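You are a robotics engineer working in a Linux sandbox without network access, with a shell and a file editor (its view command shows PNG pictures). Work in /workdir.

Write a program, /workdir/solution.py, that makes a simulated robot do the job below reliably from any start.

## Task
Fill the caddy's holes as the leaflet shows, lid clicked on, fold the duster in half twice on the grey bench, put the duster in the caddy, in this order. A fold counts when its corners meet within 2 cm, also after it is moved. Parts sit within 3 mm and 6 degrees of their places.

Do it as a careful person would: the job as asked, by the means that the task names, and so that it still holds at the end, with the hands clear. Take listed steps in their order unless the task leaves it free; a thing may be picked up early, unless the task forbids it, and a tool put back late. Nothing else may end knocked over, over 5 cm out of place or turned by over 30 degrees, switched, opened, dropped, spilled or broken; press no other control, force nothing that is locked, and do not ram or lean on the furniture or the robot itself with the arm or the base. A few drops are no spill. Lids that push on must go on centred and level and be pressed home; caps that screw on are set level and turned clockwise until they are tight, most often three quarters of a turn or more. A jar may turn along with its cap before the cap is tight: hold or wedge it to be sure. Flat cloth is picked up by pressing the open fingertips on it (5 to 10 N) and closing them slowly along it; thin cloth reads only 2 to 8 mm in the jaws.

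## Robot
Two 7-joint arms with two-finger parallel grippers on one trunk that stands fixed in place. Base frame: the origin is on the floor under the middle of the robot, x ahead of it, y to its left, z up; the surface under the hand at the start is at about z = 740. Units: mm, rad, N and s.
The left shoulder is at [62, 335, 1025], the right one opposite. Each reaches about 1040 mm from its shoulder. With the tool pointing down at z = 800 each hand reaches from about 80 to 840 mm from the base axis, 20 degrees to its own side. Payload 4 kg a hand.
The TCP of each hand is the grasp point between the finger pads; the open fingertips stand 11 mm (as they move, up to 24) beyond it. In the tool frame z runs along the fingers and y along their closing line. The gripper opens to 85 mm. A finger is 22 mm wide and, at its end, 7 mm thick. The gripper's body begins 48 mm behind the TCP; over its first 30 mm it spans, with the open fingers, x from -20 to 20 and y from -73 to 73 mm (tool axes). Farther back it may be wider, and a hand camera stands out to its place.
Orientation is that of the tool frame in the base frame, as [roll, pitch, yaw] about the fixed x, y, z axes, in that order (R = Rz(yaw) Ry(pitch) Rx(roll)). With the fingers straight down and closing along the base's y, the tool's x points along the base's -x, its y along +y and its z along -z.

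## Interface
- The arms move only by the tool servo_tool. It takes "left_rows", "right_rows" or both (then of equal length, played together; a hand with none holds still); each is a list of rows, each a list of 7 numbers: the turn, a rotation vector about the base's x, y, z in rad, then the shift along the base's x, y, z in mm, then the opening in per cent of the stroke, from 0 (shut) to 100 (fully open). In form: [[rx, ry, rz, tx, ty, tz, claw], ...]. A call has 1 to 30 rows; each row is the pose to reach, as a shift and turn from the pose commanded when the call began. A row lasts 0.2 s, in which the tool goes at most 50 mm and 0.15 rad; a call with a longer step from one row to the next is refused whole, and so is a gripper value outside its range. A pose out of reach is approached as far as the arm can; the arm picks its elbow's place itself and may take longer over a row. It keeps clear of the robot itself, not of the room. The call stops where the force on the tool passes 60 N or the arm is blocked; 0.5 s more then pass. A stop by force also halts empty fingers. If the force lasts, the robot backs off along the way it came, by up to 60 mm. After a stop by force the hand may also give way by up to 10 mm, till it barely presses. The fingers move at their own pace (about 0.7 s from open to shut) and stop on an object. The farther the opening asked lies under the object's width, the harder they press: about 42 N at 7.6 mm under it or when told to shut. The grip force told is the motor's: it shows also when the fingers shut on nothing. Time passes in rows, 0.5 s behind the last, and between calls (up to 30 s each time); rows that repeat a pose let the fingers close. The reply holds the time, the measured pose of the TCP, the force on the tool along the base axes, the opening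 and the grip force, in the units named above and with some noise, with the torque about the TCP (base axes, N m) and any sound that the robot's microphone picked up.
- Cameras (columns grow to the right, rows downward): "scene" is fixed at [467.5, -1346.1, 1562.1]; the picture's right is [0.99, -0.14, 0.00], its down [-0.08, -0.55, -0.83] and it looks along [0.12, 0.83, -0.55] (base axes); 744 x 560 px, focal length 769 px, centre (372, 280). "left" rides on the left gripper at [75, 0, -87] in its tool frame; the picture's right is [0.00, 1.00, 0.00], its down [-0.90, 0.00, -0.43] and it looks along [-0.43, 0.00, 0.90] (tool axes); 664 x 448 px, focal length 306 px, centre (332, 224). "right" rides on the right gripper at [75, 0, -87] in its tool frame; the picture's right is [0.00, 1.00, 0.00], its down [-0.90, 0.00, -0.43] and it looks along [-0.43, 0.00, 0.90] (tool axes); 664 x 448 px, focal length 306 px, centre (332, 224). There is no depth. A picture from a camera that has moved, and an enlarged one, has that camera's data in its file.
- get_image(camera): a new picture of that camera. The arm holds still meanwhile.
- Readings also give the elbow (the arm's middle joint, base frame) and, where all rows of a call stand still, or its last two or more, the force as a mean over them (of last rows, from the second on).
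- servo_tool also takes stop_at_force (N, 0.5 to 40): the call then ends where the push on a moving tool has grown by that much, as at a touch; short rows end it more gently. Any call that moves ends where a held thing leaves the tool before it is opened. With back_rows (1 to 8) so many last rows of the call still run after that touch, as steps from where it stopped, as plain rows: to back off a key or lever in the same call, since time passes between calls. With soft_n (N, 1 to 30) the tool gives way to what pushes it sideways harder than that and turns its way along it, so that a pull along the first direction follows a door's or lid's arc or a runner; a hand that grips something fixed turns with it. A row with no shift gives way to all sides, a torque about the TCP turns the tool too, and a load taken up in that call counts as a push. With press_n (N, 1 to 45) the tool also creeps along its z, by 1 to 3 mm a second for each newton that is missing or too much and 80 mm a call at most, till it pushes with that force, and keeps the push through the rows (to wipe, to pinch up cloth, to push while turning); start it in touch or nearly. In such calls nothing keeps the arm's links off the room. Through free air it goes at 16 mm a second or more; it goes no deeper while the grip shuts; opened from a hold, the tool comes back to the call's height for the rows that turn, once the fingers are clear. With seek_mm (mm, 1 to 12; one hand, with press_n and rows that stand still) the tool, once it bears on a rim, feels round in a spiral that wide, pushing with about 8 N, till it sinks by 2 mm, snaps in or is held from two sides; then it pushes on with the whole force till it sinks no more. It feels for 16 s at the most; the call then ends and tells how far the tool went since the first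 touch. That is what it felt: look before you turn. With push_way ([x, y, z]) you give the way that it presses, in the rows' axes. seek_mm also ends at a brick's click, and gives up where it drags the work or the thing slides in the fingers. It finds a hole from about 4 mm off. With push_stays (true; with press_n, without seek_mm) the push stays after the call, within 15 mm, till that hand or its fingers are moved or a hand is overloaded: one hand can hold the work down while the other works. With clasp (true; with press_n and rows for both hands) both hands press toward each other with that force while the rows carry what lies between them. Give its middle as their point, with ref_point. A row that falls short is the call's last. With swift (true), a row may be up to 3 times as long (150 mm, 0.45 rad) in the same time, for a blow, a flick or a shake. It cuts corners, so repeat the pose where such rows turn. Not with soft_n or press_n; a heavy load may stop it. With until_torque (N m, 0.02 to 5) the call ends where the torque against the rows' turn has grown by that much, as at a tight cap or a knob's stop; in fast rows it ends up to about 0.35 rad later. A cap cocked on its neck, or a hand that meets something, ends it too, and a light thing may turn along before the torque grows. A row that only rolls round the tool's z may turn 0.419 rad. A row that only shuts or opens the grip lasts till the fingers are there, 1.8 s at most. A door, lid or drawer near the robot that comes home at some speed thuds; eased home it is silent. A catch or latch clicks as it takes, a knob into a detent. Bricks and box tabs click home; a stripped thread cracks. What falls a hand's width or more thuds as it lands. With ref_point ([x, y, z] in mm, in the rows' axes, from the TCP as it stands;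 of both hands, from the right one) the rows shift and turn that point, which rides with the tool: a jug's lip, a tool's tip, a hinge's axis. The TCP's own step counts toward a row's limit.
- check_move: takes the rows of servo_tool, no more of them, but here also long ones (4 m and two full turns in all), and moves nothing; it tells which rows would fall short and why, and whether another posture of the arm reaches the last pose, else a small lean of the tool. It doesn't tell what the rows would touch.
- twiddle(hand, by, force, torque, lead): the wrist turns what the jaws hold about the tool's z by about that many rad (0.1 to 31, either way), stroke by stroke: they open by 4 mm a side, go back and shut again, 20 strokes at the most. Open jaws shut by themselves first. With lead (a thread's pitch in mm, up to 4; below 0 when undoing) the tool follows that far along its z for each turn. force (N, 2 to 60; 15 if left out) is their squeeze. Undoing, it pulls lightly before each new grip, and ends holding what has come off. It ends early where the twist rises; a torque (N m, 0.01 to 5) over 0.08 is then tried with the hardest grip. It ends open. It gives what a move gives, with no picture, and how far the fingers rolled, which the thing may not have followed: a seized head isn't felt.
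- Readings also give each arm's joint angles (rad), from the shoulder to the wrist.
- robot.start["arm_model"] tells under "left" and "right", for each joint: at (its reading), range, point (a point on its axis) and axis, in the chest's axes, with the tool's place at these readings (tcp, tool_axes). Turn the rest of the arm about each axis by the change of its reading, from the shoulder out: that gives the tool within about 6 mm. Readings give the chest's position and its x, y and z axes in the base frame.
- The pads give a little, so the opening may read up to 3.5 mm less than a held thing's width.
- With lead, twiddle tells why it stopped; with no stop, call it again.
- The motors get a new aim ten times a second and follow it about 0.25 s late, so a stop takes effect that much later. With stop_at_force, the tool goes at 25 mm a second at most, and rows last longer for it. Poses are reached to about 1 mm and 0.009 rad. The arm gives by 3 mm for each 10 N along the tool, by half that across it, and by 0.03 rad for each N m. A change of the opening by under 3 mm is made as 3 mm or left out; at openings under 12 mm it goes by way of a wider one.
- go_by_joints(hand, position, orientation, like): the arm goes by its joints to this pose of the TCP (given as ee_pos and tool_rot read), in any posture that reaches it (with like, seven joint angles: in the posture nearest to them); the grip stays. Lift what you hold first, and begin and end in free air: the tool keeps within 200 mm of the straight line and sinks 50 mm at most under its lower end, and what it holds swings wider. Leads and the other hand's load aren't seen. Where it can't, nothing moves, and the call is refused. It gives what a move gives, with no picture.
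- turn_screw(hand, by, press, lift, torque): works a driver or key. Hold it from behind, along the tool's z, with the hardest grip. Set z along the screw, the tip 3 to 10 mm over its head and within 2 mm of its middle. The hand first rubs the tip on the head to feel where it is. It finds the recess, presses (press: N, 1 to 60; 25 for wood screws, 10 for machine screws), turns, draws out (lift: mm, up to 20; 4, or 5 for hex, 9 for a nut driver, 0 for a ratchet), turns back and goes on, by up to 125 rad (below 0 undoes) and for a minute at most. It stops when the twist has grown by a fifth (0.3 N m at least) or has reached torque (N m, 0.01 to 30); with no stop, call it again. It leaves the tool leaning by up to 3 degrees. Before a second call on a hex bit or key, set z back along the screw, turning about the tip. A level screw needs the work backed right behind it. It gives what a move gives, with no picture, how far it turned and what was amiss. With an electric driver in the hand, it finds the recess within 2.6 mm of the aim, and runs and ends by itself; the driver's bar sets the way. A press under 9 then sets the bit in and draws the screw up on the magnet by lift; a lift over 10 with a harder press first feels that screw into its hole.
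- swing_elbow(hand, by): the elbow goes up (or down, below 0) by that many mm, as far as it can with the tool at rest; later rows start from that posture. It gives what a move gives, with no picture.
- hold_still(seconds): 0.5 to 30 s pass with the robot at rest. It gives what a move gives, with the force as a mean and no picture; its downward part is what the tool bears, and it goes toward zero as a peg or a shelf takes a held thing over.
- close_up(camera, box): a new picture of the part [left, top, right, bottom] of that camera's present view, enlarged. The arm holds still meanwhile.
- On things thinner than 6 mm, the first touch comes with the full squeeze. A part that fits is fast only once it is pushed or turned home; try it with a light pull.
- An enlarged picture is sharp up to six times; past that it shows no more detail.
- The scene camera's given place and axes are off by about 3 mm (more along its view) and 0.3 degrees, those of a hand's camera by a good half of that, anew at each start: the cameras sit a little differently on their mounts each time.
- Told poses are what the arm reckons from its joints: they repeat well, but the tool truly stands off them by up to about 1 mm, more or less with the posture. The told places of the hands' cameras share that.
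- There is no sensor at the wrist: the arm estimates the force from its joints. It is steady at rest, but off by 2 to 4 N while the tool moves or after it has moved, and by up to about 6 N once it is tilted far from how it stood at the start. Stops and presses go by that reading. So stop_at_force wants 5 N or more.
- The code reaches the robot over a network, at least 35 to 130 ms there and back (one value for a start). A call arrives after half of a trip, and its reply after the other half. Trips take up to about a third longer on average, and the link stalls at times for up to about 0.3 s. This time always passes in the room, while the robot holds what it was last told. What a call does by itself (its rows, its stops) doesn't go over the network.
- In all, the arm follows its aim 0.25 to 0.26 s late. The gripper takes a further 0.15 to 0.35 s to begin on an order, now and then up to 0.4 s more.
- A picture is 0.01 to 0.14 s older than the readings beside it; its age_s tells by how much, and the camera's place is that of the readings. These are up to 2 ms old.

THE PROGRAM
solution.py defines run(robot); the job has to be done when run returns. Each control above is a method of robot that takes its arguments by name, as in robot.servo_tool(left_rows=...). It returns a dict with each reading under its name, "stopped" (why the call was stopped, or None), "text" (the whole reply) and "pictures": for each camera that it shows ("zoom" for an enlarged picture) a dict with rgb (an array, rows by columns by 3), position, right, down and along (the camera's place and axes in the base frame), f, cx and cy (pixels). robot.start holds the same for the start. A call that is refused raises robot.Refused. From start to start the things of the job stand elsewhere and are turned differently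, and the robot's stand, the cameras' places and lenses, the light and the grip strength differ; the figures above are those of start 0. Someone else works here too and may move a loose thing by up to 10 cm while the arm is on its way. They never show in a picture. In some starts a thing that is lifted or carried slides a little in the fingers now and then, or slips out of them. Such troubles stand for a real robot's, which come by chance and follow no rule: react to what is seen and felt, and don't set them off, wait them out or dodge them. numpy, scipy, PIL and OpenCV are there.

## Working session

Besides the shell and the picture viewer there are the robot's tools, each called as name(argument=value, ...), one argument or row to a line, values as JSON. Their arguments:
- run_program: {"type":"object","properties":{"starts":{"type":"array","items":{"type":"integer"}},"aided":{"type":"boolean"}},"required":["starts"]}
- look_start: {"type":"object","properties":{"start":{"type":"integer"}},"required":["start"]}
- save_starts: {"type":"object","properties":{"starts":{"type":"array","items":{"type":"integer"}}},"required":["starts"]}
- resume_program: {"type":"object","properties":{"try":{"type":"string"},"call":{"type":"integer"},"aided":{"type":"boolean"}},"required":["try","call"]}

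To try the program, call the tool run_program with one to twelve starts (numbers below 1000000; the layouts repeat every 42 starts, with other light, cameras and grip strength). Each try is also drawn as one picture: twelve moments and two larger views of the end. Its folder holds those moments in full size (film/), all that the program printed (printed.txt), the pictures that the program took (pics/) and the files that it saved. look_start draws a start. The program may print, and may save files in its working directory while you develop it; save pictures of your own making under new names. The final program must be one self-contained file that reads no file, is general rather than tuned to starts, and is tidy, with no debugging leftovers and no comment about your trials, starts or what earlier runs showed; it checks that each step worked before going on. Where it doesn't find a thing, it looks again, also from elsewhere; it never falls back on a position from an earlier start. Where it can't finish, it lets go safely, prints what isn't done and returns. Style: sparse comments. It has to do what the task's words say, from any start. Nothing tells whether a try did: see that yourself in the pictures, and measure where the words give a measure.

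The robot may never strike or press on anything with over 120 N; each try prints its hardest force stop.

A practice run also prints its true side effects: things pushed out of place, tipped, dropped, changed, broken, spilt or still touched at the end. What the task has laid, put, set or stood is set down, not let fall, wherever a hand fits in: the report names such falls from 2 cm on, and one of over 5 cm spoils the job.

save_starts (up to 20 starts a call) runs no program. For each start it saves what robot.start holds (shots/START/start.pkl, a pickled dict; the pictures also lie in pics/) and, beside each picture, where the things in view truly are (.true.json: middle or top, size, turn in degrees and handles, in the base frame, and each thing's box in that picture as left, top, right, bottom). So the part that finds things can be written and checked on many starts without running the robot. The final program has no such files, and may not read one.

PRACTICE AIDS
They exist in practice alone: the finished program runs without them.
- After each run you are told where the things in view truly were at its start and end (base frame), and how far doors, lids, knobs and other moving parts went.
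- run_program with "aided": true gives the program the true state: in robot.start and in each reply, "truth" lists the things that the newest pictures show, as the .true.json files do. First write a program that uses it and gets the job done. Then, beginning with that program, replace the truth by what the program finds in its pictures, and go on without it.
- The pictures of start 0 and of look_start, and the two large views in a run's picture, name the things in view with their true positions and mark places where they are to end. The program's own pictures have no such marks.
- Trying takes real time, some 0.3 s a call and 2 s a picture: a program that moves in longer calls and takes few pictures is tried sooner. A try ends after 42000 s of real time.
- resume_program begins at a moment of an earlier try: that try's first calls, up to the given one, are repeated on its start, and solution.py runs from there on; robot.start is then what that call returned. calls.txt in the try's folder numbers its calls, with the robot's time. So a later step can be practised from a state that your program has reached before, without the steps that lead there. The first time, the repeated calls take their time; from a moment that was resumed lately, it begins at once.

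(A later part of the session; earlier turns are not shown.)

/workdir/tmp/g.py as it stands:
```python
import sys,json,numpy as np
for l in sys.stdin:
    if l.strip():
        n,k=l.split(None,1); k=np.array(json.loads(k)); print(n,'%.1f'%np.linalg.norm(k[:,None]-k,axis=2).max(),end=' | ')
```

run_program(
  starts=[516,517,518,519,520,521,522,523,524,525,526,527],
)

```text
start 516: the program ran to its end; ended at 1212 s after 699 calls; force stops 0; side effects: none; picture: runs/111_start516/film.png
truly, at the start (base frame, mm): wooden caddy middle [506.0, -410.0, 757.0], turned -80.0 degrees; blue polish can middle [457.0, -204.0, 761.0], turned -56.0 degrees; white lime stick middle [524.0, -107.0, 768.0], turned 125.0 degrees; red rouge bar middle [450.0, 48.0, 771.0], turned 20.0 degrees; dabbing brush middle [466.0, -106.0, 781.0], turned 159.0 degrees; can lid middle [442.0, 174.0, 745.0], turned -17.0 degrees; duster middle [612.0, 96.0, 759.0], its own corners [[605.0, 183.0, 741.0], [619.0, 101.0, 741.0], [616.0, -64.0, 741.0], [657.0, 104.0, 741.0]], 21% lying open; grey bench top [625.0, -180.0, 740.0], turned -90.0 degrees; caddy top [547.0, -403.0, 746.0], turned -80.0 degrees; leaflet middle [858.0, -106.0, 873.0], turned -93.0 degrees
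truly, at the end (base frame, mm): wooden caddy middle [506.0, -415.0, 757.0], turned -80.0 degrees; blue polish can middle [382.0, -361.0, 767.0], turned 88.0 degrees; white lime stick middle [524.0, -107.0, 768.0], turned 125.0 degrees; red rouge bar middle [450.0, 48.0, 771.0], turned 20.0 degrees; dabbing brush middle [466.0, -106.0, 781.0], turned 159.0 degrees; can lid middle [387.0, -414.0, 767.0], turned 64.0 degrees; duster middle [612.0, 96.0, 759.0], its own corners [[605.0, 183.0, 741.0], [619.0, 101.0, 741.0], [616.0, -64.0, 741.0], [657.0, 104.0, 741.0]], 21% lying open; grey bench top [625.0, -180.0, 740.0], turned -90.0 degrees; caddy top [548.0, -408.0, 746.0], turned -80.0 degrees
the fingers met something at the can; trying again
the load left the fingers; trying again
the lid did not click on; trying again
the lid did not click on; trying again
the lid did not click on; trying again
the lid is not in the jaws; trying again
the lid is not in the jaws; trying again
the lid is not in the jaws; trying again
the lid is not where it was; trying again
the lid did not go into its hole; trying again
the lid is not where it was; trying again
the open can is not where it was; trying again
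the open can is not where it was; trying again
the open can is not where it was; trying again
the open can is not where it was; trying again
the open can is not where it was; trying again
the open can is not where it was; trying again
the open can is not where it was; trying again
the open can is not where it was; trying again
the open can is not where it was; trying again
the open can is not where it was; trying again
the open can is not where it was; trying again
the open can is not where it was; trying again
the open can is not where it was; trying again
the open can is not where it was; trying again
the open can is not where it was; trying again
the open can is not where it was; trying again
the open can is not where it was; trying again
the open can is not where it was; trying again
the open can is not where it was; trying again
the open can is not where it was; trying again
Stopping: the lid could not be put in its place.
Not done: the lid is not in its place.
Not done: the stick is not in its place.
Not done: the bar is not in its place.
Not done: the brush is not in its place.
Not done: the duster does not lie folded twice in the caddy.

start 517: the program ran to its end; ended at 591 s after 303 calls; force stops 0; side effects: none; picture: runs/111_start517/film.png
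truly, at the start (base frame, mm): wooden caddy middle [542.0, -440.0, 757.0], turned -173.0 degrees; blue polish can middle [554.0, -23.0, 761.0], turned 65.0 degrees; white lime stick middle [631.0, -215.0, 768.0], turned 44.0 degrees; red rouge bar middle [515.0, 222.0, 771.0], turned -7.0 degrees; dabbing brush middle [598.0, -130.0, 781.0], turned 124.0 degrees; can lid middle [455.0, 336.0, 745.0], turned 67.0 degrees; duster middle [690.0, 265.0, 760.0], its own corners [[700.0, 367.0, 741.0], [730.0, 275.0, 741.0], [707.0, 113.0, 741.0], [611.0, 240.0, 761.0]], 24% lying open; grey bench top [725.0, -80.0, 740.0], turned -90.0 degrees; caddy top [547.0, -481.0, 746.0], turned -173.0 degrees
truly, at the end (base frame, mm): wooden caddy middle [542.0, -440.0, 757.0], turned -173.0 degrees; blue polish can middle [602.0, -320.0, 767.0], turned 11.0 degrees; white lime stick middle [537.0, -326.0, 774.0], turned 36.0 degrees; red rouge bar middle [487.0, -333.0, 777.0], turned -173.0 degrees; dabbing brush middle [439.0, -338.0, 787.0], turned 115.0 degrees; can lid middle [602.0, -320.0, 786.0], turned 45.0 degrees; duster middle [553.0, -472.0, 748.0], its own corners [[619.0, -396.0, 748.0], [620.0, -393.0, 747.0], [617.0, -401.0, 750.0], [613.0, -391.0, 748.0]], 27% lying open; grey bench top [725.0, -80.0, 740.0], turned -90.0 degrees; caddy top [547.0, -481.0, 746.0], turned -173.0 degrees
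the can is not where it was; trying again

start 518: the program ran to its end; ended at 1357 s after 616 calls; force stops 0; side effects: none; picture: runs/111_start518/film.png
truly, at the start (base frame, mm): wooden caddy middle [673.0, -301.0, 757.0], turned -29.0 degrees; blue polish can middle [566.0, 11.0, 761.0], turned -174.0 degrees; white lime stick middle [529.0, 217.0, 768.0], turned 162.0 degrees; red rouge bar middle [537.0, 144.0, 771.0], turned -138.0 degrees; dabbing brush middle [505.0, 410.0, 781.0], turned -103.0 degrees; can lid middle [606.0, 344.0, 745.0], turned -16.0 degrees; duster middle [758.0, 218.0, 762.0], its own corners [[774.0, 319.0, 741.0], [752.0, 232.0, 740.0], [689.0, 83.0, 741.0], [817.0, 168.0, 741.0]], 23% lying open; grey bench top [775.0, -30.0, 740.0], turned -90.0 degrees; caddy top [694.0, -264.0, 746.0], turned -29.0 degrees
truly, at the end (base frame, mm): wooden caddy middle [673.0, -300.0, 757.0], turned -30.0 degrees; blue polish can middle [552.0, -362.0, 767.0], turned 170.0 degrees; white lime stick middle [611.0, -395.0, 774.0], turned 72.0 degrees; red rouge bar middle [655.0, -419.0, 777.0], turned 150.0 degrees; dabbing brush middle [695.0, -443.0, 787.0], turned 137.0 degrees; can lid middle [552.0, -362.0, 786.0], turned -17.0 degrees; duster middle [714.0, -246.0, 748.0], its own corners [[813.0, -228.0, 749.0], [809.0, -236.0, 749.0], [800.0, -227.0, 750.0], [817.0, -229.0, 747.0]], 27% lying open; grey bench top [775.0, -30.0, 740.0], turned -90.0 degrees; caddy top [694.0, -264.0, 746.0], turned -30.0 degrees
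the right hand did not reach its place; trying again
the duster's edge did not come into the jaws; trying again

start 519: the program ran to its end; ended at 1662 s after 694 calls; force stops 0; side effects: none; picture: runs/111_start519/film.png
truly, at the start (base frame, mm): wooden caddy middle [711.0, -285.0, 757.0], turned 107.0 degrees; blue polish can middle [606.0, 177.0, 761.0], turned -13.0 degrees; white lime stick middle [623.0, 297.0, 768.0], turned 151.0 degrees; red rouge bar middle [525.0, 38.0, 771.0], turned 115.0 degrees; dabbing brush middle [618.0, 101.0, 781.0], turned -45.0 degrees; can lid middle [792.0, -13.0, 745.0], turned 76.0 degrees; duster middle [773.0, 145.0, 757.0], its own corners [[785.0, 247.0, 741.0], [784.0, 153.0, 741.0], [763.0, 9.0, 741.0], [742.0, 53.0, 749.0]], 20% lying open; grey bench top [825.0, -130.0, 740.0], turned -90.0 degrees; caddy top [671.0, -297.0, 746.0], turned 107.0 degrees
truly, at the end (base frame, mm): wooden caddy middle [710.0, -285.0, 757.0], turned 107.0 degrees; blue polish can middle [839.0, -322.0, 767.0], turned -40.0 degrees; white lime stick middle [820.0, -260.0, 774.0], turned 74.0 degrees; red rouge bar middle [805.0, -211.0, 777.0], turned 17.0 degrees; dabbing brush middle [792.0, -166.0, 787.0], turned -118.0 degrees; can lid middle [839.0, -322.0, 786.0], turned -28.0 degrees; duster middle [680.0, -287.0, 749.0], its own corners [[720.0, -196.0, 752.0], [725.0, -198.0, 752.0], [731.0, -208.0, 748.0], [726.0, -195.0, 747.0]], 27% lying open; grey bench top [825.0, -130.0, 740.0], turned -90.0 degrees; caddy top [670.0, -298.0, 746.0], turned 107.0 degrees
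the load left the fingers; trying again
the load left the fingers; trying again

start 520: the program ran to its end; ended at 1180 s after 566 calls; force stops 0; side effects: none; picture: runs/111_start520/film.png
truly, at the start (base frame, mm): wooden caddy middle [566.0, -431.0, 757.0], turned 87.0 degrees; blue polish can middle [686.0, -219.0, 761.0], turned -88.0 degrees; white lime stick middle [539.0, -215.0, 768.0], turned -133.0 degrees; red rouge bar middle [455.0, 84.0, 771.0], turned -31.0 degrees; dabbing brush middle [474.0, -45.0, 781.0], turned -177.0 degrees; can lid middle [477.0, 266.0, 745.0], turned 28.0 degrees; duster middle [556.0, 157.0, 759.0], its own corners [[597.0, 254.0, 749.0], [560.0, 171.0, 741.0], [486.0, 25.0, 741.0], [577.0, 106.0, 742.0]], 22% lying open; grey bench top [675.0, -130.0, 740.0], turned -90.0 degrees; caddy top [524.0, -429.0, 746.0], turned 87.0 degrees; leaflet middle [861.0, -63.0, 873.0], turned -89.0 degrees
truly, at the end (base frame, mm): wooden caddy middle [567.0, -435.0, 757.0], turned 86.0 degrees; blue polish can middle [675.0, -516.0, 767.0], turned -144.0 degrees; white lime stick middle [680.0, -451.0, 774.0], turned 118.0 degrees; red rouge bar middle [683.0, -399.0, 777.0], turned -94.0 degrees; dabbing brush middle [685.0, -352.0, 787.0], turned -121.0 degrees; can lid middle [675.0, -516.0, 786.0], turned -105.0 degrees; duster middle [534.0, -425.0, 748.0], its own corners [[608.0, -363.0, 749.0], [607.0, -355.0, 748.0], [609.0, -358.0, 747.0], [609.0, -360.0, 747.0]], 26% lying open; grey bench top [675.0, -130.0, 740.0], turned -90.0 degrees; caddy top [525.0, -432.0, 746.0], turned 86.0 degrees
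the can is not in the jaws; trying again

start 521: the program ran to its end; ended at 1916 s after 868 calls; force stops 0; side effects: none; picture: runs/111_start521/film.png
truly, at the start (base frame, mm): wooden caddy middle [595.0, -285.0, 757.0], turned 177.0 degrees; blue polish can middle [519.0, 440.0, 761.0], turned -55.0 degrees; white lime stick middle [376.0, 152.0, 768.0], turned 30.0 degrees; red rouge bar middle [368.0, 205.0, 771.0], turned -139.0 degrees; dabbing brush middle [515.0, 1.0, 781.0], turned -146.0 degrees; can lid middle [448.0, 311.0, 745.0], turned -87.0 degrees; duster middle [644.0, 241.0, 759.0], its own corners [[700.0, 327.0, 741.0], [651.0, 257.0, 741.0], [561.0, 106.0, 741.0], [703.0, 194.0, 741.0]], 23% lying open; grey bench top [675.0, -30.0, 740.0], turned -90.0 degrees; caddy top [592.0, -327.0, 746.0], turned 177.0 degrees; leaflet middle [868.0, -41.0, 873.0], turned -82.0 degrees
truly, at the end (base frame, mm): wooden caddy middle [594.0, -284.0, 757.0], turned 177.0 degrees; blue polish can middle [674.0, -175.0, 767.0], turned -147.0 degrees; white lime stick middle [608.0, -172.0, 774.0], turned -34.0 degrees; red rouge bar middle [557.0, -169.0, 777.0], turned 177.0 degrees; dabbing brush middle [510.0, -166.0, 788.0], turned -179.0 degrees; can lid middle [674.0, -175.0, 786.0], turned -150.0 degrees; duster middle [595.0, -318.0, 749.0], its own corners [[665.0, -249.0, 750.0], [672.0, -251.0, 747.0], [674.0, -251.0, 748.0], [670.0, -250.0, 749.0]], 26% lying open; grey bench top [675.0, -30.0, 740.0], turned -90.0 degrees; caddy top [592.0, -326.0, 746.0], turned 177.0 degrees

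start 522: the program ran to its end; ended at 681 s after 332 calls; force stops 0; side effects: none; picture: runs/111_start522/film.png
truly, at the start (base frame, mm): wooden caddy middle [540.0, -494.0, 757.0], turned 109.0 degrees; blue polish can middle [394.0, -135.0, 761.0], turned -161.0 degrees; white lime stick middle [549.0, -147.0, 768.0], turned -119.0 degrees; red rouge bar middle [270.0, 267.0, 771.0], turned -6.0 degrees; dabbing brush middle [490.0, -75.0, 781.0], turned -70.0 degrees; can lid middle [410.0, 236.0, 745.0], turned 80.0 degrees; duster middle [508.0, 274.0, 761.0], its own corners [[519.0, 379.0, 741.0], [500.0, 291.0, 741.0], [454.0, 133.0, 741.0], [568.0, 261.0, 741.0]], 21% lying open; grey bench top [575.0, -80.0, 740.0], turned -90.0 degrees; caddy top [500.0, -508.0, 746.0], turned 109.0 degrees
truly, at the end (base frame, mm): wooden caddy middle [539.0, -494.0, 757.0], turned 110.0 degrees; blue polish can middle [670.0, -525.0, 767.0], turned 144.0 degrees; white lime stick middle [648.0, -463.0, 774.0], turned 155.0 degrees; red rouge bar middle [631.0, -415.0, 777.0], turned -161.0 degrees; dabbing brush middle [615.0, -371.0, 787.0], turned -171.0 degrees; can lid middle [670.0, -525.0, 786.0], turned -4.0 degrees; duster middle [503.0, -497.0, 750.0], its own corners [[545.0, -407.0, 747.0], [532.0, -410.0, 753.0], [543.0, -406.0, 753.0], [549.0, -411.0, 757.0]], 26% lying open; caddy top [499.0, -508.0, 746.0], turned 110.0 degrees

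start 523: the simulator could not run this start; take another

start 524: the simulator could not run this start; take another

start 525: the program ran to its end; ended at 1323 s after 604 calls; force stops 0; side effects: none; picture: runs/111_start525/film.png
truly, at the start (base frame, mm): wooden caddy middle [560.0, -427.0, 757.0], turned -147.0 degrees; blue polish can middle [440.0, 119.0, 761.0], turned -165.0 degrees; white lime stick middle [455.0, -145.0, 768.0], turned 70.0 degrees; red rouge bar middle [416.0, -15.0, 771.0], turned 55.0 degrees; dabbing brush middle [384.0, -122.0, 781.0], turned -94.0 degrees; can lid middle [436.0, 245.0, 745.0], turned -158.0 degrees; duster middle [651.0, 141.0, 760.0], its own corners [[682.0, 242.0, 741.0], [663.0, 145.0, 741.0], [612.0, 3.0, 741.0], [648.0, 116.0, 756.0]], 19% lying open; grey bench top [675.0, -180.0, 740.0], turned -90.0 degrees; caddy top [583.0, -462.0, 746.0], turned -147.0 degrees
truly, at the end (base frame, mm): wooden caddy middle [560.0, -427.0, 757.0], turned -147.0 degrees; blue polish can middle [560.0, -291.0, 767.0], turned 138.0 degrees; white lime stick middle [505.0, -328.0, 774.0], turned 73.0 degrees; red rouge bar middle [461.0, -356.0, 777.0], turned 33.0 degrees; dabbing brush middle [422.0, -382.0, 787.0], turned -91.0 degrees; can lid middle [560.0, -291.0, 786.0], turned 175.0 degrees; duster middle [584.0, -449.0, 748.0], its own corners [[606.0, -356.0, 756.0], [605.0, -351.0, 750.0], [609.0, -361.0, 757.0], [602.0, -354.0, 758.0]], 27% lying open; grey bench top [675.0, -180.0, 740.0], turned -90.0 degrees; caddy top [583.0, -462.0, 746.0], turned -147.0 degrees

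start 526: the program ran to its end; ended at 938 s after 422 calls; force stops 0; side effects: none; picture: runs/111_start526/film.png
truly, at the start (base frame, mm): wooden caddy middle [648.0, -244.0, 757.0], turned 169.0 degrees; blue polish can middle [436.0, -24.0, 761.0], turned -41.0 degrees; white lime stick middle [500.0, 312.0, 768.0], turned 35.0 degrees; red rouge bar middle [617.0, 547.0, 771.0], turned 176.0 degrees; dabbing brush middle [553.0, 90.0, 781.0], turned -27.0 degrees; can lid middle [531.0, 485.0, 745.0], turned 34.0 degrees; duster middle [647.0, 411.0, 761.0], its own corners [[676.0, 513.0, 747.0], [655.0, 421.0, 741.0], [595.0, 276.0, 741.0], [669.0, 373.0, 765.0]], 19% lying open; grey bench top [725.0, 70.0, 740.0], turned -90.0 degrees; caddy top [640.0, -285.0, 746.0], turned 169.0 degrees; leaflet middle [866.0, 181.0, 873.0], turned -98.0 degrees
truly, at the end (base frame, mm): wooden caddy middle [649.0, -244.0, 757.0], turned 169.0 degrees; blue polish can middle [743.0, -148.0, 767.0], turned 19.0 degrees; white lime stick middle [678.0, -136.0, 774.0], turned -37.0 degrees; red rouge bar middle [629.0, -125.0, 777.0], turned 168.0 degrees; dabbing brush middle [582.0, -116.0, 787.0], turned -83.0 degrees; can lid middle [743.0, -148.0, 786.0], turned 69.0 degrees; duster middle [652.0, -275.0, 748.0], its own corners [[735.0, -219.0, 748.0], [738.0, -219.0, 747.0], [730.0, -219.0, 752.0], [734.0, -225.0, 749.0]], 27% lying open; grey bench top [725.0, 70.0, 740.0], turned -90.0 degrees; caddy top [640.0, -286.0, 746.0], turned 169.0 degrees
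the can is not in the jaws; trying again

start 527: the program ran to its end; ended at 593 s after 290 calls; force stops 0; side effects: none; picture: runs/111_start527/film.png
truly, at the start (base frame, mm): wooden caddy middle [579.0, -395.0, 757.0], turned 175.0 degrees; blue polish can middle [425.0, 250.0, 761.0], turned -20.0 degrees; white lime stick middle [438.0, 174.0, 768.0], turned -129.0 degrees; red rouge bar middle [493.0, 386.0, 771.0], turned 82.0 degrees; dabbing brush middle [381.0, -241.0, 781.0], turned 144.0 degrees; can lid middle [485.0, -103.0, 745.0], turned -158.0 degrees; duster middle [598.0, 232.0, 758.0], its own corners [[639.0, 336.0, 741.0], [602.0, 258.0, 741.0], [519.0, 102.0, 741.0], [639.0, 212.0, 752.0]], 23% lying open; grey bench top [675.0, -130.0, 740.0], turned -90.0 degrees; caddy top [575.0, -437.0, 746.0], turned 175.0 degrees
truly, at the end (base frame, mm): wooden caddy middle [579.0, -395.0, 757.0], turned 175.0 degrees; blue polish can middle [664.0, -289.0, 767.0], turned -41.0 degrees; white lime stick middle [597.0, -283.0, 774.0], turned 166.0 degrees; red rouge bar middle [546.0, -279.0, 777.0], turned -5.0 degrees; dabbing brush middle [500.0, -274.0, 787.0], turned 126.0 degrees; can lid middle [664.0, -289.0, 786.0], turned 166.0 degrees; duster middle [580.0, -429.0, 748.0], its own corners [[660.0, -365.0, 747.0], [663.0, -369.0, 747.0], [659.0, -372.0, 749.0], [657.0, -366.0, 748.0]], 27% lying open; grey bench top [675.0, -130.0, 740.0], turned -90.0 degrees; caddy top [576.0, -437.0, 746.0], turned 175.0 degrees
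```

```bash
cd /workdir; ls runs/111_start523 runs/111_start524 runs/111_start516; tar cf keep/111.tar runs/111_start516; python3 tmp/g.py <<'E'
517 [[619.0, -396.0, 748.0], [620.0, -393.0, 747.0], [617.0, -401.0, 750.0], [613.0, -391.0, 748.0]]
518 [[813.0, -228.0, 749.0], [809.0, -236.0, 749.0], [800.0, -227.0, 750.0], [817.0, -229.0, 747.0]]
519 [[720.0, -196.0, 752.0], [725.0, -198.0, 752.0], [731.0, -208.0, 748.0], [726.0, -195.0, 747.0]]
520 [[608.0, -363.0, 749.0], [607.0, -355.0, 748.0], [609.0, -358.0, 747.0], [609.0, -360.0, 747.0]]
521 [[665.0, -249.0, 750.0], [672.0, -251.0, 747.0], [674.0, -251.0, 748.0], [670.0, -250.0, 749.0]]
522 [[545.0, -407.0, 747.0], [532.0, -410.0, 753.0], [543.0, -406.0, 753.0], [549.0, -411.0, 757.0]]
525 [[606.0, -356.0, 756.0], [605.0, -351.0, 750.0], [609.0, -361.0, 757.0], [602.0, -354.0, 758.0]]
526 [[735.0, -219.0, 748.0], [738.0, -219.0, 747.0], [730.0, -219.0, 752.0], [734.0, -225.0, 749.0]]
527 [[660.0, -365.0, 747.0], [663.0, -369.0, 747.0], [659.0, -372.0, 749.0], [657.0, -366.0, 748.0]]
E
cat src/d_parts.py
```

```text
runs/111_start516:
calls.txt
film
film.png
pics
printed.txt
solution.py

runs/111_start523:
pics
printed.txt
solution.py

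runs/111_start524:
pics
printed.txt
solution.py
517 11.0 | 518 17.4 | 519 16.8 | 520 8.1 | 521 9.4 | 522 17.5 | 525 12.8 | 526 9.4 | 527 7.3 | PITCHES = (0.0, 0.2, -0.2, 0.4, -0.35, 0.6)
CAN_TOP = CADDY_FLOOR + 42
LID_SEAT = CADDY_FLOOR + 34.5
HOVER = 56.0
PAD_MIDDLE = 12 * UP


def grip_point(name, pose, axes):
    """Where the TCP is when it holds a part that rests in this pose."""
    width, height, depth = GRIPS[name]
    above_ground = width / 2 if is_lying(pose[1]) else height
    depth = min(depth, (above_ground - 1.5 - 9 * abs(axes[2, 0])) / -axes[2, 2])
    return pose[0] + height * pose[1][:, 2] - (fingertip(width) - depth) * axes[:, 2]


def headroom(name, axes):
    """How far a hand rises from its grip to be clear of a part."""
    return (GRIPS[name][0] / 2 if is_lying(axes) else SIZES[name][1] - GRIPS[name][1]) + 42


def lowest_tip(axes, width):
    """From the TCP to where the fingertips first touch a level thing."""
    return axes @ [-7 * np.sign(round(axes[2, 0], 1)), 0, fingertip(width)]


def heading_of(axes):
    return bearing(across(axes[:, 1]))


def slipped(hold, axes, slid, tilt):
    """A hold after the part has slid down and tipped between the pads."""
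    spin = turn(np.multiply.outer(tilt, [0, 1, 0]))
    origin = hold[0] - np.multiply.outer(slid, axes[2]) - PAD_MIDDLE
    return PAD_MIDDLE + (spin @ origin[..., None])[..., 0], spin @ hold[1]


def cheapest(options):
    best = min(options, key=lambda option: option[0], default=None)
    if best is None:
        raise Failed("the arms have no way to do it")
    return best


class Filler:
    """Puts the parts into the caddy. A hold is a part's pose in the tool frame."""

    def __init__(self, place):
        self.place, self.rig = place, place.rig
        self.hand = self.part = self.hold = self.source = self.lost_at = None
        self.fell = self.upside_down = False
        self.empty, self.drawn, self.fitted, self.tilt = [], [], set(), 0.0

    def seat(self, name):
        if name == "lid":
            return at(self.place.parts["can"][0], LID_SEAT), turn(self.place.caddy[2] * UP)
        return at(out_of(self.place.caddy, HOLES[name]), CADDY_FLOOR), turn(self.place.caddy[2] * UP)

    def stance(self, hand, name, pose, pitch, turns=None, seated=False):
        """The cost and the tool axes of the best way to hold a part in this pose, headed by one of turns from its yaw."""
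        place = self.place
        outward, yaw = bearing(pose[0] - SHOULDER[hand]), row_of(name, *pose)[2]
        balls = hand_balls(GRIPS[name][0] + (10 if seated else 22))
        parked = placed(hand_balls(STROKE), *PARK[OTHER[hand]])
        options = [(math.inf, None)]
        for swing in turns or np.arange(0, 6.28, math.pi / (2 if name == "bar" else 12)):
            axes = tool_axes(yaw + swing, pitch)
            pos = grip_point(name, pose, axes)
            effort = max(strain(hand, pos, axes), strain(hand, at(pos, 890), axes))
            if effort >= 1:
                continue
            swept = np.concatenate([placed(balls, pos + z * UP, axes) for z in (0, 25, 60)])
            room = place.clearance(swept, (name, "can") if pose[0][2] > BLOCK_TOP + 12 else (name,), parked)
            if room > 1.5:
                cost = 1.5 * effort ** 2 + 0.15 * abs(wrap(yaw + swing - outward)) + max(0, 12 - room) / 5
                options.append((cost + max(0, 10 - place.heap_distance(swept)) / 6 + 0.3 * seated * abs(math.sin(swing)), axes))
        return cheapest(options)

    def carry_plan(self, hand, name, source, goal, seated=False, turns=None, pitches=PITCHES, tip_by=0.0):
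        """The cheapest (cost, hand, axes to pick with, axes to put down with) between two poses."""
        best = (math.inf, hand, None, None)
        for pitch in pitches:
            if 3 * abs(pitch) < best[0]:
                cost, pick = self.stance(hand, name, source, pitch, turns)
                if cost < math.inf:
                    more, put = self.stance(hand, name, goal, pitch + tip_by, None if tip_by else turns, seated)
                    best = cheapest([best, (cost + more + 3 * abs(pitch), hand, pick, put)])
        return best

    def free_spots(self, name):
        """Free places on the bench that both hands get at, the best first."""
        place = self.place
        spots = lattice(np.arange(320, 700, 20), np.arange(-260, 460, 20), [BENCH_Z])
        room = place.room_on_bench(spots) + 25
        for other, (origin, _) in place.parts.items():
            if other != name:
                room = np.minimum(room, np.linalg.norm(spots[:, :2] - origin[:2], axis=1) - SIZES[other][0])
        if len(place.heap):
            room = np.minimum(room, np.linalg.norm(spots[:, None, :2] - place.heap, axis=2).min(1))
        far = np.max([np.linalg.norm(spots[:, :2] - SHOULDER[hand][:2], axis=1) for hand in HANDS], 0)
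        cost = np.maximum(far - 600, 0) / 60 + np.maximum(130 - room, 0) / 30 + np.abs(spots[:, 1]) / 400
        return spots[room > 65][np.argsort(cost[room > 65])]

    def ways_onward(self, name):
        """Plans that take a standing part to its seat, or to where the other hand gets it."""
        source, seat = self.place.parts[name], self.seat(name)
        plans = [(*self.carry_plan(hand, name, source, seat, True), None) for hand in HANDS]
        if cheapest(plans)[0] > 4:
            for spot, hand in itertools.product(self.free_spots(name)[:12:6], HANDS):
                last = nearer_hand(seat[0])
                goal = spot, turn(bearing(spot - SHOULDER[last]) * UP)
                cost, *first = self.carry_plan(hand, name, source, goal)
                if cost < math.inf and norm(spot - source[0]) > 40:
                    plans.append((cost + 2 + self.carry_plan(last, name, goal, seat, True)[0], *first, goal))
        return plans

    def ways_upright(self, name, source, spots):
        plans = []
        for spot, hand in itertools.product(spots, HANDS):
            upright = spot, turn(bearing(spot - SHOULDER[hand]) * UP)
            for swing, pitches, tip_by in ((math.pi, (0.9, 1.05), -math.pi / 2), (0.0, (-0.55, -0.7), math.pi / 2)):
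                plans.append((*self.carry_plan(hand, name, source, upright, False, [swing], pitches, tip_by), upright))
        return plans

    def ways_up(self, name):
        """Plans that stand a lying part up, or else lay it where that can be done."""
        source, spots = self.place.parts[name], self.free_spots(name)
        spots = np.r_[spots[:24:8], spots[40:160:40]]
        plans = self.ways_upright(name, source, spots[:3])
        if cheapest(plans)[0] > 9:
            plans += self.ways_upright(name, source, spots[3:])
            for spot, hand, (swing, yaw) in itertools.product(spots, HANDS, ((math.pi, math.pi), (0.0, 1.9), (0.0, -1.9))):
                laid = pose_of(resting(name, self.place.ground, True), at(spot, bearing(spot - SHOULDER[hand]) + yaw))
                cost, *rest = self.carry_plan(hand, name, source, laid, False, [swing])
                if cost < math.inf:
                    plans.append((cost + 6 + cheapest(self.ways_upright(name, laid, spots[:1]))[0], *rest, laid))
        return plans

    def way_loose(self, name):
        """The hand, its pose and the stroke with which shut fingertips draw a part away from what hems it in."""
        place, pose = self.place, self.place.parts[name]
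        row, own = row_of(name, *pose), part_balls(name, *pose)
        top = at(row, place.ground(row) + (GRIPS[name][0] if is_lying(pose[1]) else SIZES[name][1]))
        homeward = unit(at((450, 0), top[2]) - top)

        def gain(out):
            tried = sum(max(0, 10 - norm((top + 25 * out)[:2] - spot) / 4) for spot in self.drawn)
            return min(place.clearance(placed(own, 25 * out, np.eye(3)), [name]), 40) + 8 * out @ homeward - tried

        out = max((at(way(row[2] + swing), 0) for swing in np.arange(0, 6.28, math.pi / 4)), key=gain)
        options = []
        for hand, swing, pitch, beyond in itertools.product(HANDS, np.arange(0, 6.28, math.pi / 4), PITCHES + (0.85,), (11, 7, 3, -1)):
            axes = tool_axes(row[2] + swing, pitch)
            pos = top - 2.3 * UP - beyond * out - lowest_tip(axes, 0)
            effort = max(strain(hand, pos, axes), strain(hand, pos + 45 * UP, axes))
            if effort < 1:
                stroke = (16 + 2 * beyond) * out
                swept = np.concatenate([placed(hand_balls(0), pos + step, axes) for step in (0, stroke, 45 * UP)])
                if place.clearance(swept, [name]) > 0:
                    options.append((effort + abs(pitch) - beyond / 3, hand, pos, axes, stroke))
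        return cheapest(options)[1:]

    def draw_loose(self, name):
        place, rig, spot = self.place, self.rig, row_of(name, *self.place.parts[name])[:2]
        place.overlook(spot, 260)
        if not self.sight(nearer_hand(spot), name) or sum(norm(spot - other) < 4 for other in self.drawn) > 1:
            raise Failed(f"no hand can take the {name}")
        hand, pos, axes, stroke = self.way_loose(name)
        self.hand, self.part = hand, name
        self.drawn.append(spot)
        place.park(OTHER[hand])
        place.travel(hand, pos + 45 * UP, axes, claw=0)
        rig.move(hand, pos + 8 * UP, axes, speed=60, stop_at_force=12)
        rig.move(hand, pos, axes, speed=15, stop_at_force=12)
        note("rake", name, pos, stroke, rig.pos(hand) - pos, rig.force(hand))
        rig.move(hand, pos + stroke, axes, speed=20, stop_at_force=20)
        rig.shift(hand, 60 * UP, speed=60)
        self.lost_at = place.parts.pop(name)[0]

    def sight(self, hand, name, seated=False):
        """Looks closely at a resting part and takes its exact place."""
        place = self.place
        origin, axes = place.parts[name]
        lying, known = is_lying(axes), row_of(name, origin, axes)
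        view = self.rig.peer(hand, origin + SIZES[name][1] * 0.6 * axes[:, 2], 55).without([], place.heap)
        poses = resting(name, place.ground, True) if lying else standing(origin[2])
        spin = 0.04 if lying else 0.07 * (name == "bar")
        rows = lattice(np.arange(-15, 16, 2.5), np.arange(-15, 16, 2.5), np.arange(-12, 13, 3) * spin if spin else [0])
        row, score = search(SHAPES[name].above(BLOCK_TOP - origin[2] if seated else -1), [view], poses, known + rows, (1, 1, spin), 1.5, 0.4, 2)
        if name == "can" and self.fell and not lying and not seated:
            other, match = search(UPTURNED_BASE, [view], poses, known + rows, (1, 1, 0), 1.5, 0.4, 2)
            self.upside_down = match > 0.3 and (score < 0.27 or UPTURNED_LABEL.tone_score([view], *poses(other[None]))[0] > 0.6)
            note("upturned?", score, match, UPTURNED_LABEL.tone_score([view], *poses(other[None])), self.upside_down)
            row, score = (other, match) if self.upside_down else (row, score)
        note("sight", name, row, score, row - known)
        found = score > (0.2 if seated else 0.17 if norm((row - known)[:2]) < 3 else 0.27)
        if found:
            place.parts[name] = pose_of(poses, row)
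        return found

    def settle(self, hand, pos, axes):
        """Takes out what is left between the hand and a pose."""
        rig = self.rig
        if norm(rig.pos(hand) - pos) > 0.35 or Rotation.from_matrix(rig.axes(hand) @ axes.T).magnitude() > 0.006:
            rig.move(hand, pos, axes, speed=40)

    def come_over(self, hand, name, pose, axes):
        above = grip_point(name, pose, axes) + headroom(name, pose[1]) * UP
        self.place.travel(hand, above, axes, claw=min(GRIPS[name][0] + 22, STROKE))

    def grasp(self, hand, name, pose, axes):
        rig, pos = self.rig, grip_point(name, pose, axes)
        rig.move(hand, at(pos, rig.pos(hand)[2] - 15), axes)
        rig.move(hand, pos, axes, speed=60, stop_at_force=12)
        if rig.pos(hand)[2] > pos[2] + 4:
            raise Failed(f"the fingers met something at the {name}")
        self.settle(hand, pos, axes)
        rig.jaws({hand: GRIPS[name][0] - 10}, 4)
        note("grip", name, rig.width(hand), rig.state[hand + "_finger_force"], rig.pos(hand) - pos)
        self.check_grip(name)

    def pick(self, hand, name, axes):
        place, rig, planned = self.place, self.rig, self.place.parts[name]
        self.come_over(hand, name, planned, axes)
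        if not self.sight(hand, name):
            raise Failed(f"the {name} is not where it was")
        pose = place.parts[name]
        axes = pose[1] @ planned[1].T @ axes
        self.grasp(hand, name, pose, axes)
        del place.parts[name]
        self.source, self.tilt = (pose, axes), 0.0
        self.hold = rig.axes(hand).T @ (pose[0] - rig.pos(hand)) * [1, 0, 1], axes.T @ pose[1]
        rig.shift(hand, 26 * UP, speed=80)

    def check_grip(self, name):
        if not self.rig.is_loaded(self.hand) or self.rig.width(self.hand) > GRIPS[name][0] + (6 if name == "brush" else 2.5):
            raise Failed(f"the {name} is not in the jaws")

    def held_pose(self, hand):
        return self.rig.pos(hand) + self.rig.axes(hand) @ self.hold[0], self.rig.axes(hand) @ self.hold[1]

    def carry(self, hand, name, origin, axes):
        """Brings the held part to a place and makes up for how it has moved in the fingers; gives the hand's axes."""
        rig, height = self.rig, SIZES[name][1]
        self.check_grip(name)
        axes = axes @ hinge(1, -self.tilt)
        load = np.concatenate([part_balls(name, self.hold[0] - sunk * axes[2], self.hold[1]) for sunk in (0, height / 4)])
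        self.place.travel(hand, origin - axes @ self.hold[0], axes, load=load)
        self.check_grip(name)
        slid, tilt = self.sight_hold(hand, name)
        if slid or tilt:
            self.hold, self.tilt, axes = slipped(self.hold, axes, slid, tilt), self.tilt + tilt, axes @ hinge(1, -tilt)
            rig.reach({hand: [(origin - axes @ self.hold[0], axes)]}, speed=60)
        return axes

    def sight_hold(self, hand, name):
        """How far the held part has slid down and tipped in the fingers."""
        pos, axes, height = self.rig.pos(hand), self.rig.axes(hand), SIZES[name][1]
        origin, own = self.held_pose(hand)
        view = self.rig.peer(hand, origin + 0.6 * height * own[:, 2], 50)
        view.open = np.ones_like(view.open)
        tilts = [0] if name in ("can", "lid") else np.arange(-11, 12) * 0.04
        slid, tilt, x, y = lattice(np.arange(-4, 0.55 * height, 1), tilts, (-1, 0, 1), (-0.6, 0, 0.6)).T
        origins, turned = slipped(self.hold, axes, slid, tilt)
        poses = pos + (origins + np.c_[x, y, 0 * x]) @ axes.T, axes @ turned
        scores = SHAPES[name].edge_score([view], *poses, 0.5) * (1 + SHAPES[name].tone_score([view], *poses))
        moved = (slid > 2) | (np.abs(tilt) > 0.05)
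        best = np.argmax(scores * (1 - 0.08 * moved - 0.004 * np.abs(slid) - 0.5 * np.abs(tilt) - 0.02 * np.abs(x)))
        note("slide", name, slid[best], tilt[best], scores[best] / 2, true_hold(self.rig, hand, name, origin, own))
        return moved[best] * max(slid[best], 0), tilt[best] * (abs(tilt[best]) > 0.05)

    def sight_caddy(self, hand, name, held):
        """Takes the caddy's exact place from a close view of its holes."""
        place = self.place
        view = self.rig.peer(hand, at(self.seat(name)[0], BLOCK_TOP), 95).without([held] + place.hulls())
        shape = block_shape(PARTS[PARTS.index(name):])
        hole = at(HOLES[name], 0)
        poses = standing(lambda rows: BENCH_Z + rows[:, 3], pivot=hole)
        start = np.array([*out_of(place.caddy, hole)[:2], place.caddy[2], 0])
        rows = start + lattice(np.arange(-12, 13, 3), np.arange(-12, 13, 3), (-0.04, 0, 0.04), [0])
        matches = [search(shape, [view], poses, some, (1, 1, 0.01, 1), 2, 0.5, 2) for some in (start[None], rows)]
        row, score = max(matches, key=lambda match: match[1])
        note("block", name, (row - start) * [1, 1, 57.3, 1], score, shape.edge_score([view], *poses(row[None]), 0.5))
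        if score < 0.1 or shape.edge_score([view], *poses(row[None]), 0.5)[0] < 0.48 or abs(row[3]) > 5:
            raise Failed("the caddy is not where it was")
        place.set_caddy(at(pose_of(poses, row)[0], row[2]))

    def sight_can(self, hand, held):
        origin, axes = self.seat("can")
        view = self.rig.peer(hand, at(origin, CAN_TOP), 55).without([held])
        rim = Shape([(25, 0), (25, 1)]).ring(25, 0, 60, 1).spot("cream", [(8, 0, -4), (0, 12, -4), (0, -12, -4)])
        rows = at(origin, 0) + lattice(np.arange(-12, 13, 2), np.arange(-12, 13, 2), [0])
        row, score = search(rim, [view], standing(CAN_TOP), rows, (1, 1, 0), 1.2, 0.4, 1)
        note("rim", row[:2] - origin[:2], score)
        if score < 0.3:
            raise Failed("the open can is not where it was")
        self.place.parts["can"] = at(row, origin[2]), axes

    def hover_offset(self, name, axes):
        """From its target to where a held part leaves the camera a free view of it."""
        radius, height = SIZES[name]
        ahead, eye = at(way(heading_of(axes)), 0), axes @ (CAMERA_AT - self.hold[0])
        hidden = max(radius + (radius - eye @ ahead) * (HOVER + z) / (eye[2] - z) for z in (0, height))
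        return HOVER * UP - (hidden + radius + 8) * ahead

    def insert(self, hand, name, axes):
        place, rig = self.place, self.rig
        planned = place.caddy[2]
        mouth = CAN_TOP if name == "lid" else BLOCK_TOP
        axes = self.carry(hand, name, at(self.seat(name)[0], mouth) + self.hover_offset(name, axes), axes)
        held = part_hull(name, *self.held_pose(hand), 3)
        if name == "lid":
            self.sight_can(hand, held)
        else:
            self.sight_caddy(hand, name, held)
        axes, seat = turn((place.caddy[2] - planned) * UP) @ axes, self.seat(name)
        home = seat[0] - axes @ self.hold[0]
        entry = home + (mouth - seat[0][2]) * UP
        rig.move(hand, at(home, rig.pos(hand)[2]), axes, speed=90)
        rig.move(hand, entry + 4 * UP, axes, speed=60, stop_at_force=12)
        self.check_grip(name)
        if rig.pos(hand)[2] > entry[2] + 8:
            raise Failed(f"the {name} met something on its way down")
        self.settle(hand, entry + 4 * UP, axes)
        rig.sounds = ""
        rig.move(hand, entry - 6 * UP, axes, speed=15)
        on_rim = rig.pos(hand)[2] > entry[2] - 2.7
        note("entry", name, rig.pos(hand) - entry, rig.force(hand))
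        self.check_grip(name)
        if on_rim:
            rig.shift(hand, 3 * UP)
            self.feel_round(hand)
        elif name != "lid":
            rig.shift(hand, (home[2] - rig.pos(hand)[2]) * UP, speed=20)
        note("home", name, rig.pos(hand) - home, rig.force(hand))
        if rig.pos(hand)[2] > home[2] + (5.5 if name == "lid" else 8):
            self.upside_down = self.fell and name == "lid"
            raise Failed(f"the {name} did not go into its hole")
        self.let_go(hand, name, seat)
        if name == "lid":
            self.press_lid(hand, axes)
        if not self.is_seated(hand, name) and self.missing([name]):
            self.square_up(name)

    def square_up(self, name):
        """Squeezes a part that leans in its hole upright, across the block and then along it."""
        seat = self.seat(name)
        self.hand = hand = nearer_hand(seat[0])
        stances = [cheapest([self.stance(hand, name, seat, pitch, (swing, swing + math.pi), True) for pitch in PITCHES])
                   for swing in (0, math.pi / 2)]
        if name == "lid" or cheapest(stances)[1] is None:
            raise Failed(f"the {name} does not sit in its place")
        for _, axes in stances:
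            if axes is not None and name not in self.place.parts:
                self.place.parts[name] = seat
                self.come_over(hand, name, seat, axes)
                self.open_wide(hand, name, grip_point(name, seat, axes))
                self.grasp(hand, name, seat, axes)
                self.let_go(hand, name, seat)
                self.is_seated(hand, name)
        self.place.parts.setdefault(name, seat)

    def is_seated(self, hand, name):
        parts, seat = self.place.parts, self.seat(name)
        parts[name] = seat
        note("seated?", name, tz(self.rig, name))
        if not self.sight(hand, name, True) or norm(parts[name][0] - seat[0]) > (9 if name == "lid" else 4.5):
            del parts[name]
        return name in parts

    def missing(self, names):
        """Those of these parts that no slanting look at the block shows in their places."""
        place = self.place
        for tilt in (0.4, 0.3, -0.3):
            if names:
                middle, slant = out_of(place.caddy, HOLES["stick"]), across(way(place.caddy[2]))
                hand = nearer_hand(middle)
                place.overlook(middle, 280, slant=tilt * slant * math.copysign(1, slant @ (middle - SHOULDER[hand][:2])))
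                names = [name for name in names if not self.is_seated(hand, name)]
            if names:
                place.seek_caddy()
        return names

    def feel_round(self, hand):
        self.rig.jaws({hand: self.rig.claw[hand]}, 2, press_n=8, seek_mm=4, push_way=[0, 0, -1])

    def press_lid(self, hand, axes):
        """Presses the middle of the lid with the fingertips, harder and harder till it clicks."""
        rig = self.rig
        clear = rig.pos(hand)
        touch = self.place.parts["lid"][0] + 12.5 * UP - lowest_tip(axes, 12)
        rig.jaws({hand: 12}, 2)
        rig.move(hand, touch + 8 * UP, axes, speed=70)
        rig.move(hand, touch + 2 * UP, axes, speed=12)
        for force in (8, 15, 22, 30, 38, 45):
            if force == 15 and rig.pos(hand)[2] > touch[2] + 3.5:
                self.feel_round(hand)
            if force <= 15 or "snap" not in rig.sounds:
                rig.jaws({hand: 12}, 2, press_n=force, push_way=[0, 0, -1])
                note("press", force, rig.pos(hand) - touch, rig.force(hand), rig.sounds)
        rig.shift(hand, 15 * UP, speed=40)
        rig.move(hand, clear, axes, claw=70)
        if "snap" not in rig.sounds:
            self.upside_down = self.fell
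            raise Failed("the lid did not click on")

    def open_wide(self, hand, name, pos):
        """Opens the jaws for a part as far as there is room with the hand at this place."""
        widths = GRIPS[name][0] + np.array([10, 18, 26])
        rooms = np.array([self.place.clearance(placed(hand_balls(width), pos, self.rig.axes(hand)), [name]) for width in widths])
        self.rig.jaws({hand: widths[rooms > min(rooms[0], 5) - 0.3].max()}, 3)

    def let_go(self, hand, name, pose):
        self.open_wide(hand, name, self.rig.pos(hand))
        self.place.parts[name] = pose
        self.rig.shift(hand, headroom(name, pose[1]) * UP, speed=60)

    def set_down(self, hand, name, pose, axes):
        axes = self.carry(hand, name, pose[0] + 30 * UP, axes)
        self.rig.move(hand, pose[0] - axes @ self.hold[0] - 2 * UP, axes, speed=25, stop_at_force=10)
        self.let_go(hand, name, (pose[0], axes @ self.hold[1]))

    def turn_over(self, giver, name, spot):
        """Passes the held part to the other hand, which takes it by its other end and stands it on the spot."""
        place, rig, taker = self.place, self.rig, OTHER[giver]
        width, height, depth = GRIPS[name]
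        pitch = math.asin(self.source[1][2, 0]) + math.pi / 2
        self.carry(giver, name, at((min(spot[0], 520), 0), 930), tool_axes(-SIDE[giver] * math.pi / 2, pitch))
        axes = leaning(0.0, [0, SIDE[giver] * math.pi / 2])
        foot = fingertip(width) - depth + height
        pos = self.held_pose(giver)[0] - (foot - SIZES[name][1]) * axes[:, 2]
        place.travel(taker, pos - 90 * axes[:, 2], axes, claw=width + 20)
        rig.move(taker, pos, axes, speed=60)
        rig.jaws({taker: width - 10}, 4)
        if abs(rig.width(taker) - width) > 4:
            rig.jaws({taker: STROKE})
            rig.shift(taker, -90 * axes[:, 2])
            raise Failed(f"the {name} could not be passed from hand to hand")
        rig.jaws({giver: width + 20}, 3)
        rig.shift(giver, -90 * rig.axes(giver)[:, 2])
        self.hand, self.hold, self.tilt = taker, (foot * UP, tool_axes(0.0).T), 0.0
        self.source, self.upside_down = ((spot, np.eye(3)), tool_axes(0.0)), False
        place.park(giver)
        self.set_down(taker, name, *self.source)

    def ways_aside(self, name):
        """Plans that stand a part on a free spot."""
        goals = [(spot, np.eye(3)) for spot in self.free_spots(None)[:12:6]]
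        return [(*self.carry_plan(hand, name, self.place.parts[name], goal), goal) for goal in goals for hand in HANDS]

    def advance(self, name):
        """Carries a part one stage on its way, or a neighbour out of the way; tells whether the part is in its place."""
        parts = self.place.parts
        plans = [(*plan, name) for plan in (self.ways_up if is_lying(parts[name][1]) else self.ways_onward)(name)]
        for other in PARTS[PARTS.index(name) + 1:]:
            blocked = all(plan[0] == math.inf for plan in plans)
            if blocked and other in parts and not is_lying(parts[other][1]) and norm(parts[other][0] - parts[name][0]) < 110:
                plans += [(*plan, other) for plan in self.ways_aside(other)]
        cost, hand, pick, put, goal, name = cheapest(plans + [(math.inf, None, None, None, None, name)])
        note("plan", name, np.array([p[0] for p in plans]), hand, goal is None)
        if cost == math.inf:
            self.draw_loose(name)
            return False
        self.hand, self.part = hand, name
        self.place.park(OTHER[hand])
        self.pick(hand, name, pick)
        if self.upside_down:
            self.turn_over(hand, name, self.free_spots(name)[0])
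        elif goal is not None:
            self.set_down(hand, name, goal, put)
        else:
            self.insert(hand, name, put)
            return True
        return False

    def put_back(self, hand, name):
        """Sets the held part down as it was taken, or else in the same way on a free spot."""
        (origin, own), axes = self.source
        goals = [self.source]
        for spot, swing in itertools.product(self.free_spots(None)[:24:8], (0, 1.2, -1.2)):
            spin = turn((bearing(spot - SHOULDER[hand]) + swing - heading_of(axes)) * UP)
            goals.append(((spot + (origin[2] - self.place.ground(origin)) * UP, spin @ own), spin @ axes))
        for goal in goals:
            with contextlib.suppress(Failed):
                self.set_down(hand, name, *goal)
                self.lost_at = None
                return
        self.lost_at = self.rig.pos(hand)
        self.place.unload(hand)

    def recover(self, name):
        """Frees the hand after a trouble, and forgets where the part is unless it is in sight."""
        place, rig, hand = self.place, self.rig, self.hand
        if name not in place.parts:
            self.lost_at = rig.pos(hand)
        elif rig.is_loaded(hand):
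            rig.jaws({hand: min(rig.width(hand) + 10, STROKE)}, 3)
        rig.shift(hand, max(0.0, 850 - rig.pos(hand)[2]) * UP, speed=60)
        if rig.is_loaded(hand):
            self.put_back(hand, name)
        self.fell |= name not in place.parts
        if name in place.parts and not self.sight(hand, name):
            self.forget(name)
        place.seek_caddy()

    def forget(self, name):
        spot = row_of(name, *self.place.parts.pop(name))[:2]
        self.empty.append(spot)
        self.lost_at = spot if self.lost_at is None else self.lost_at

    def fit(self, name):
        self.lost_at, self.empty, self.fell, self.upside_down = None, [], False, False
        for _ in range(30):
            self.hand = None
            if name not in self.place.parts and not self.place.seek_part(name, self.lost_at, self.empty):
                if not self.empty:
                    raise Failed(f"the {name} was not found")
                self.empty = []
                continue
            try:
                if self.advance(name):
                    self.fitted.add(name)
                    return
            except Failed as trouble:
                print(f"{trouble}; trying again")
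                note("TROUBLE", trouble)
                if self.hand is None:
                    self.forget(name)
                else:
                    with contextlib.suppress(Failed):
                        self.recover(self.part)
        raise Failed(f"the {name} could not be put in its place")

    def fill(self):
        """Fits the parts in the leaflet's order, and again those that are then not seen in their places."""
        for _ in range(3):
            for name in PARTS:
                if name not in self.fitted:
                    self.fit(name)
            for name in self.missing(PARTS[1:]):
                try:
                    self.square_up(name)
                except Failed:
                    self.fitted.remove(name)
            if len(self.fitted) == len(PARTS):
                return
        raise Failed("the parts do not stay in their places")
```

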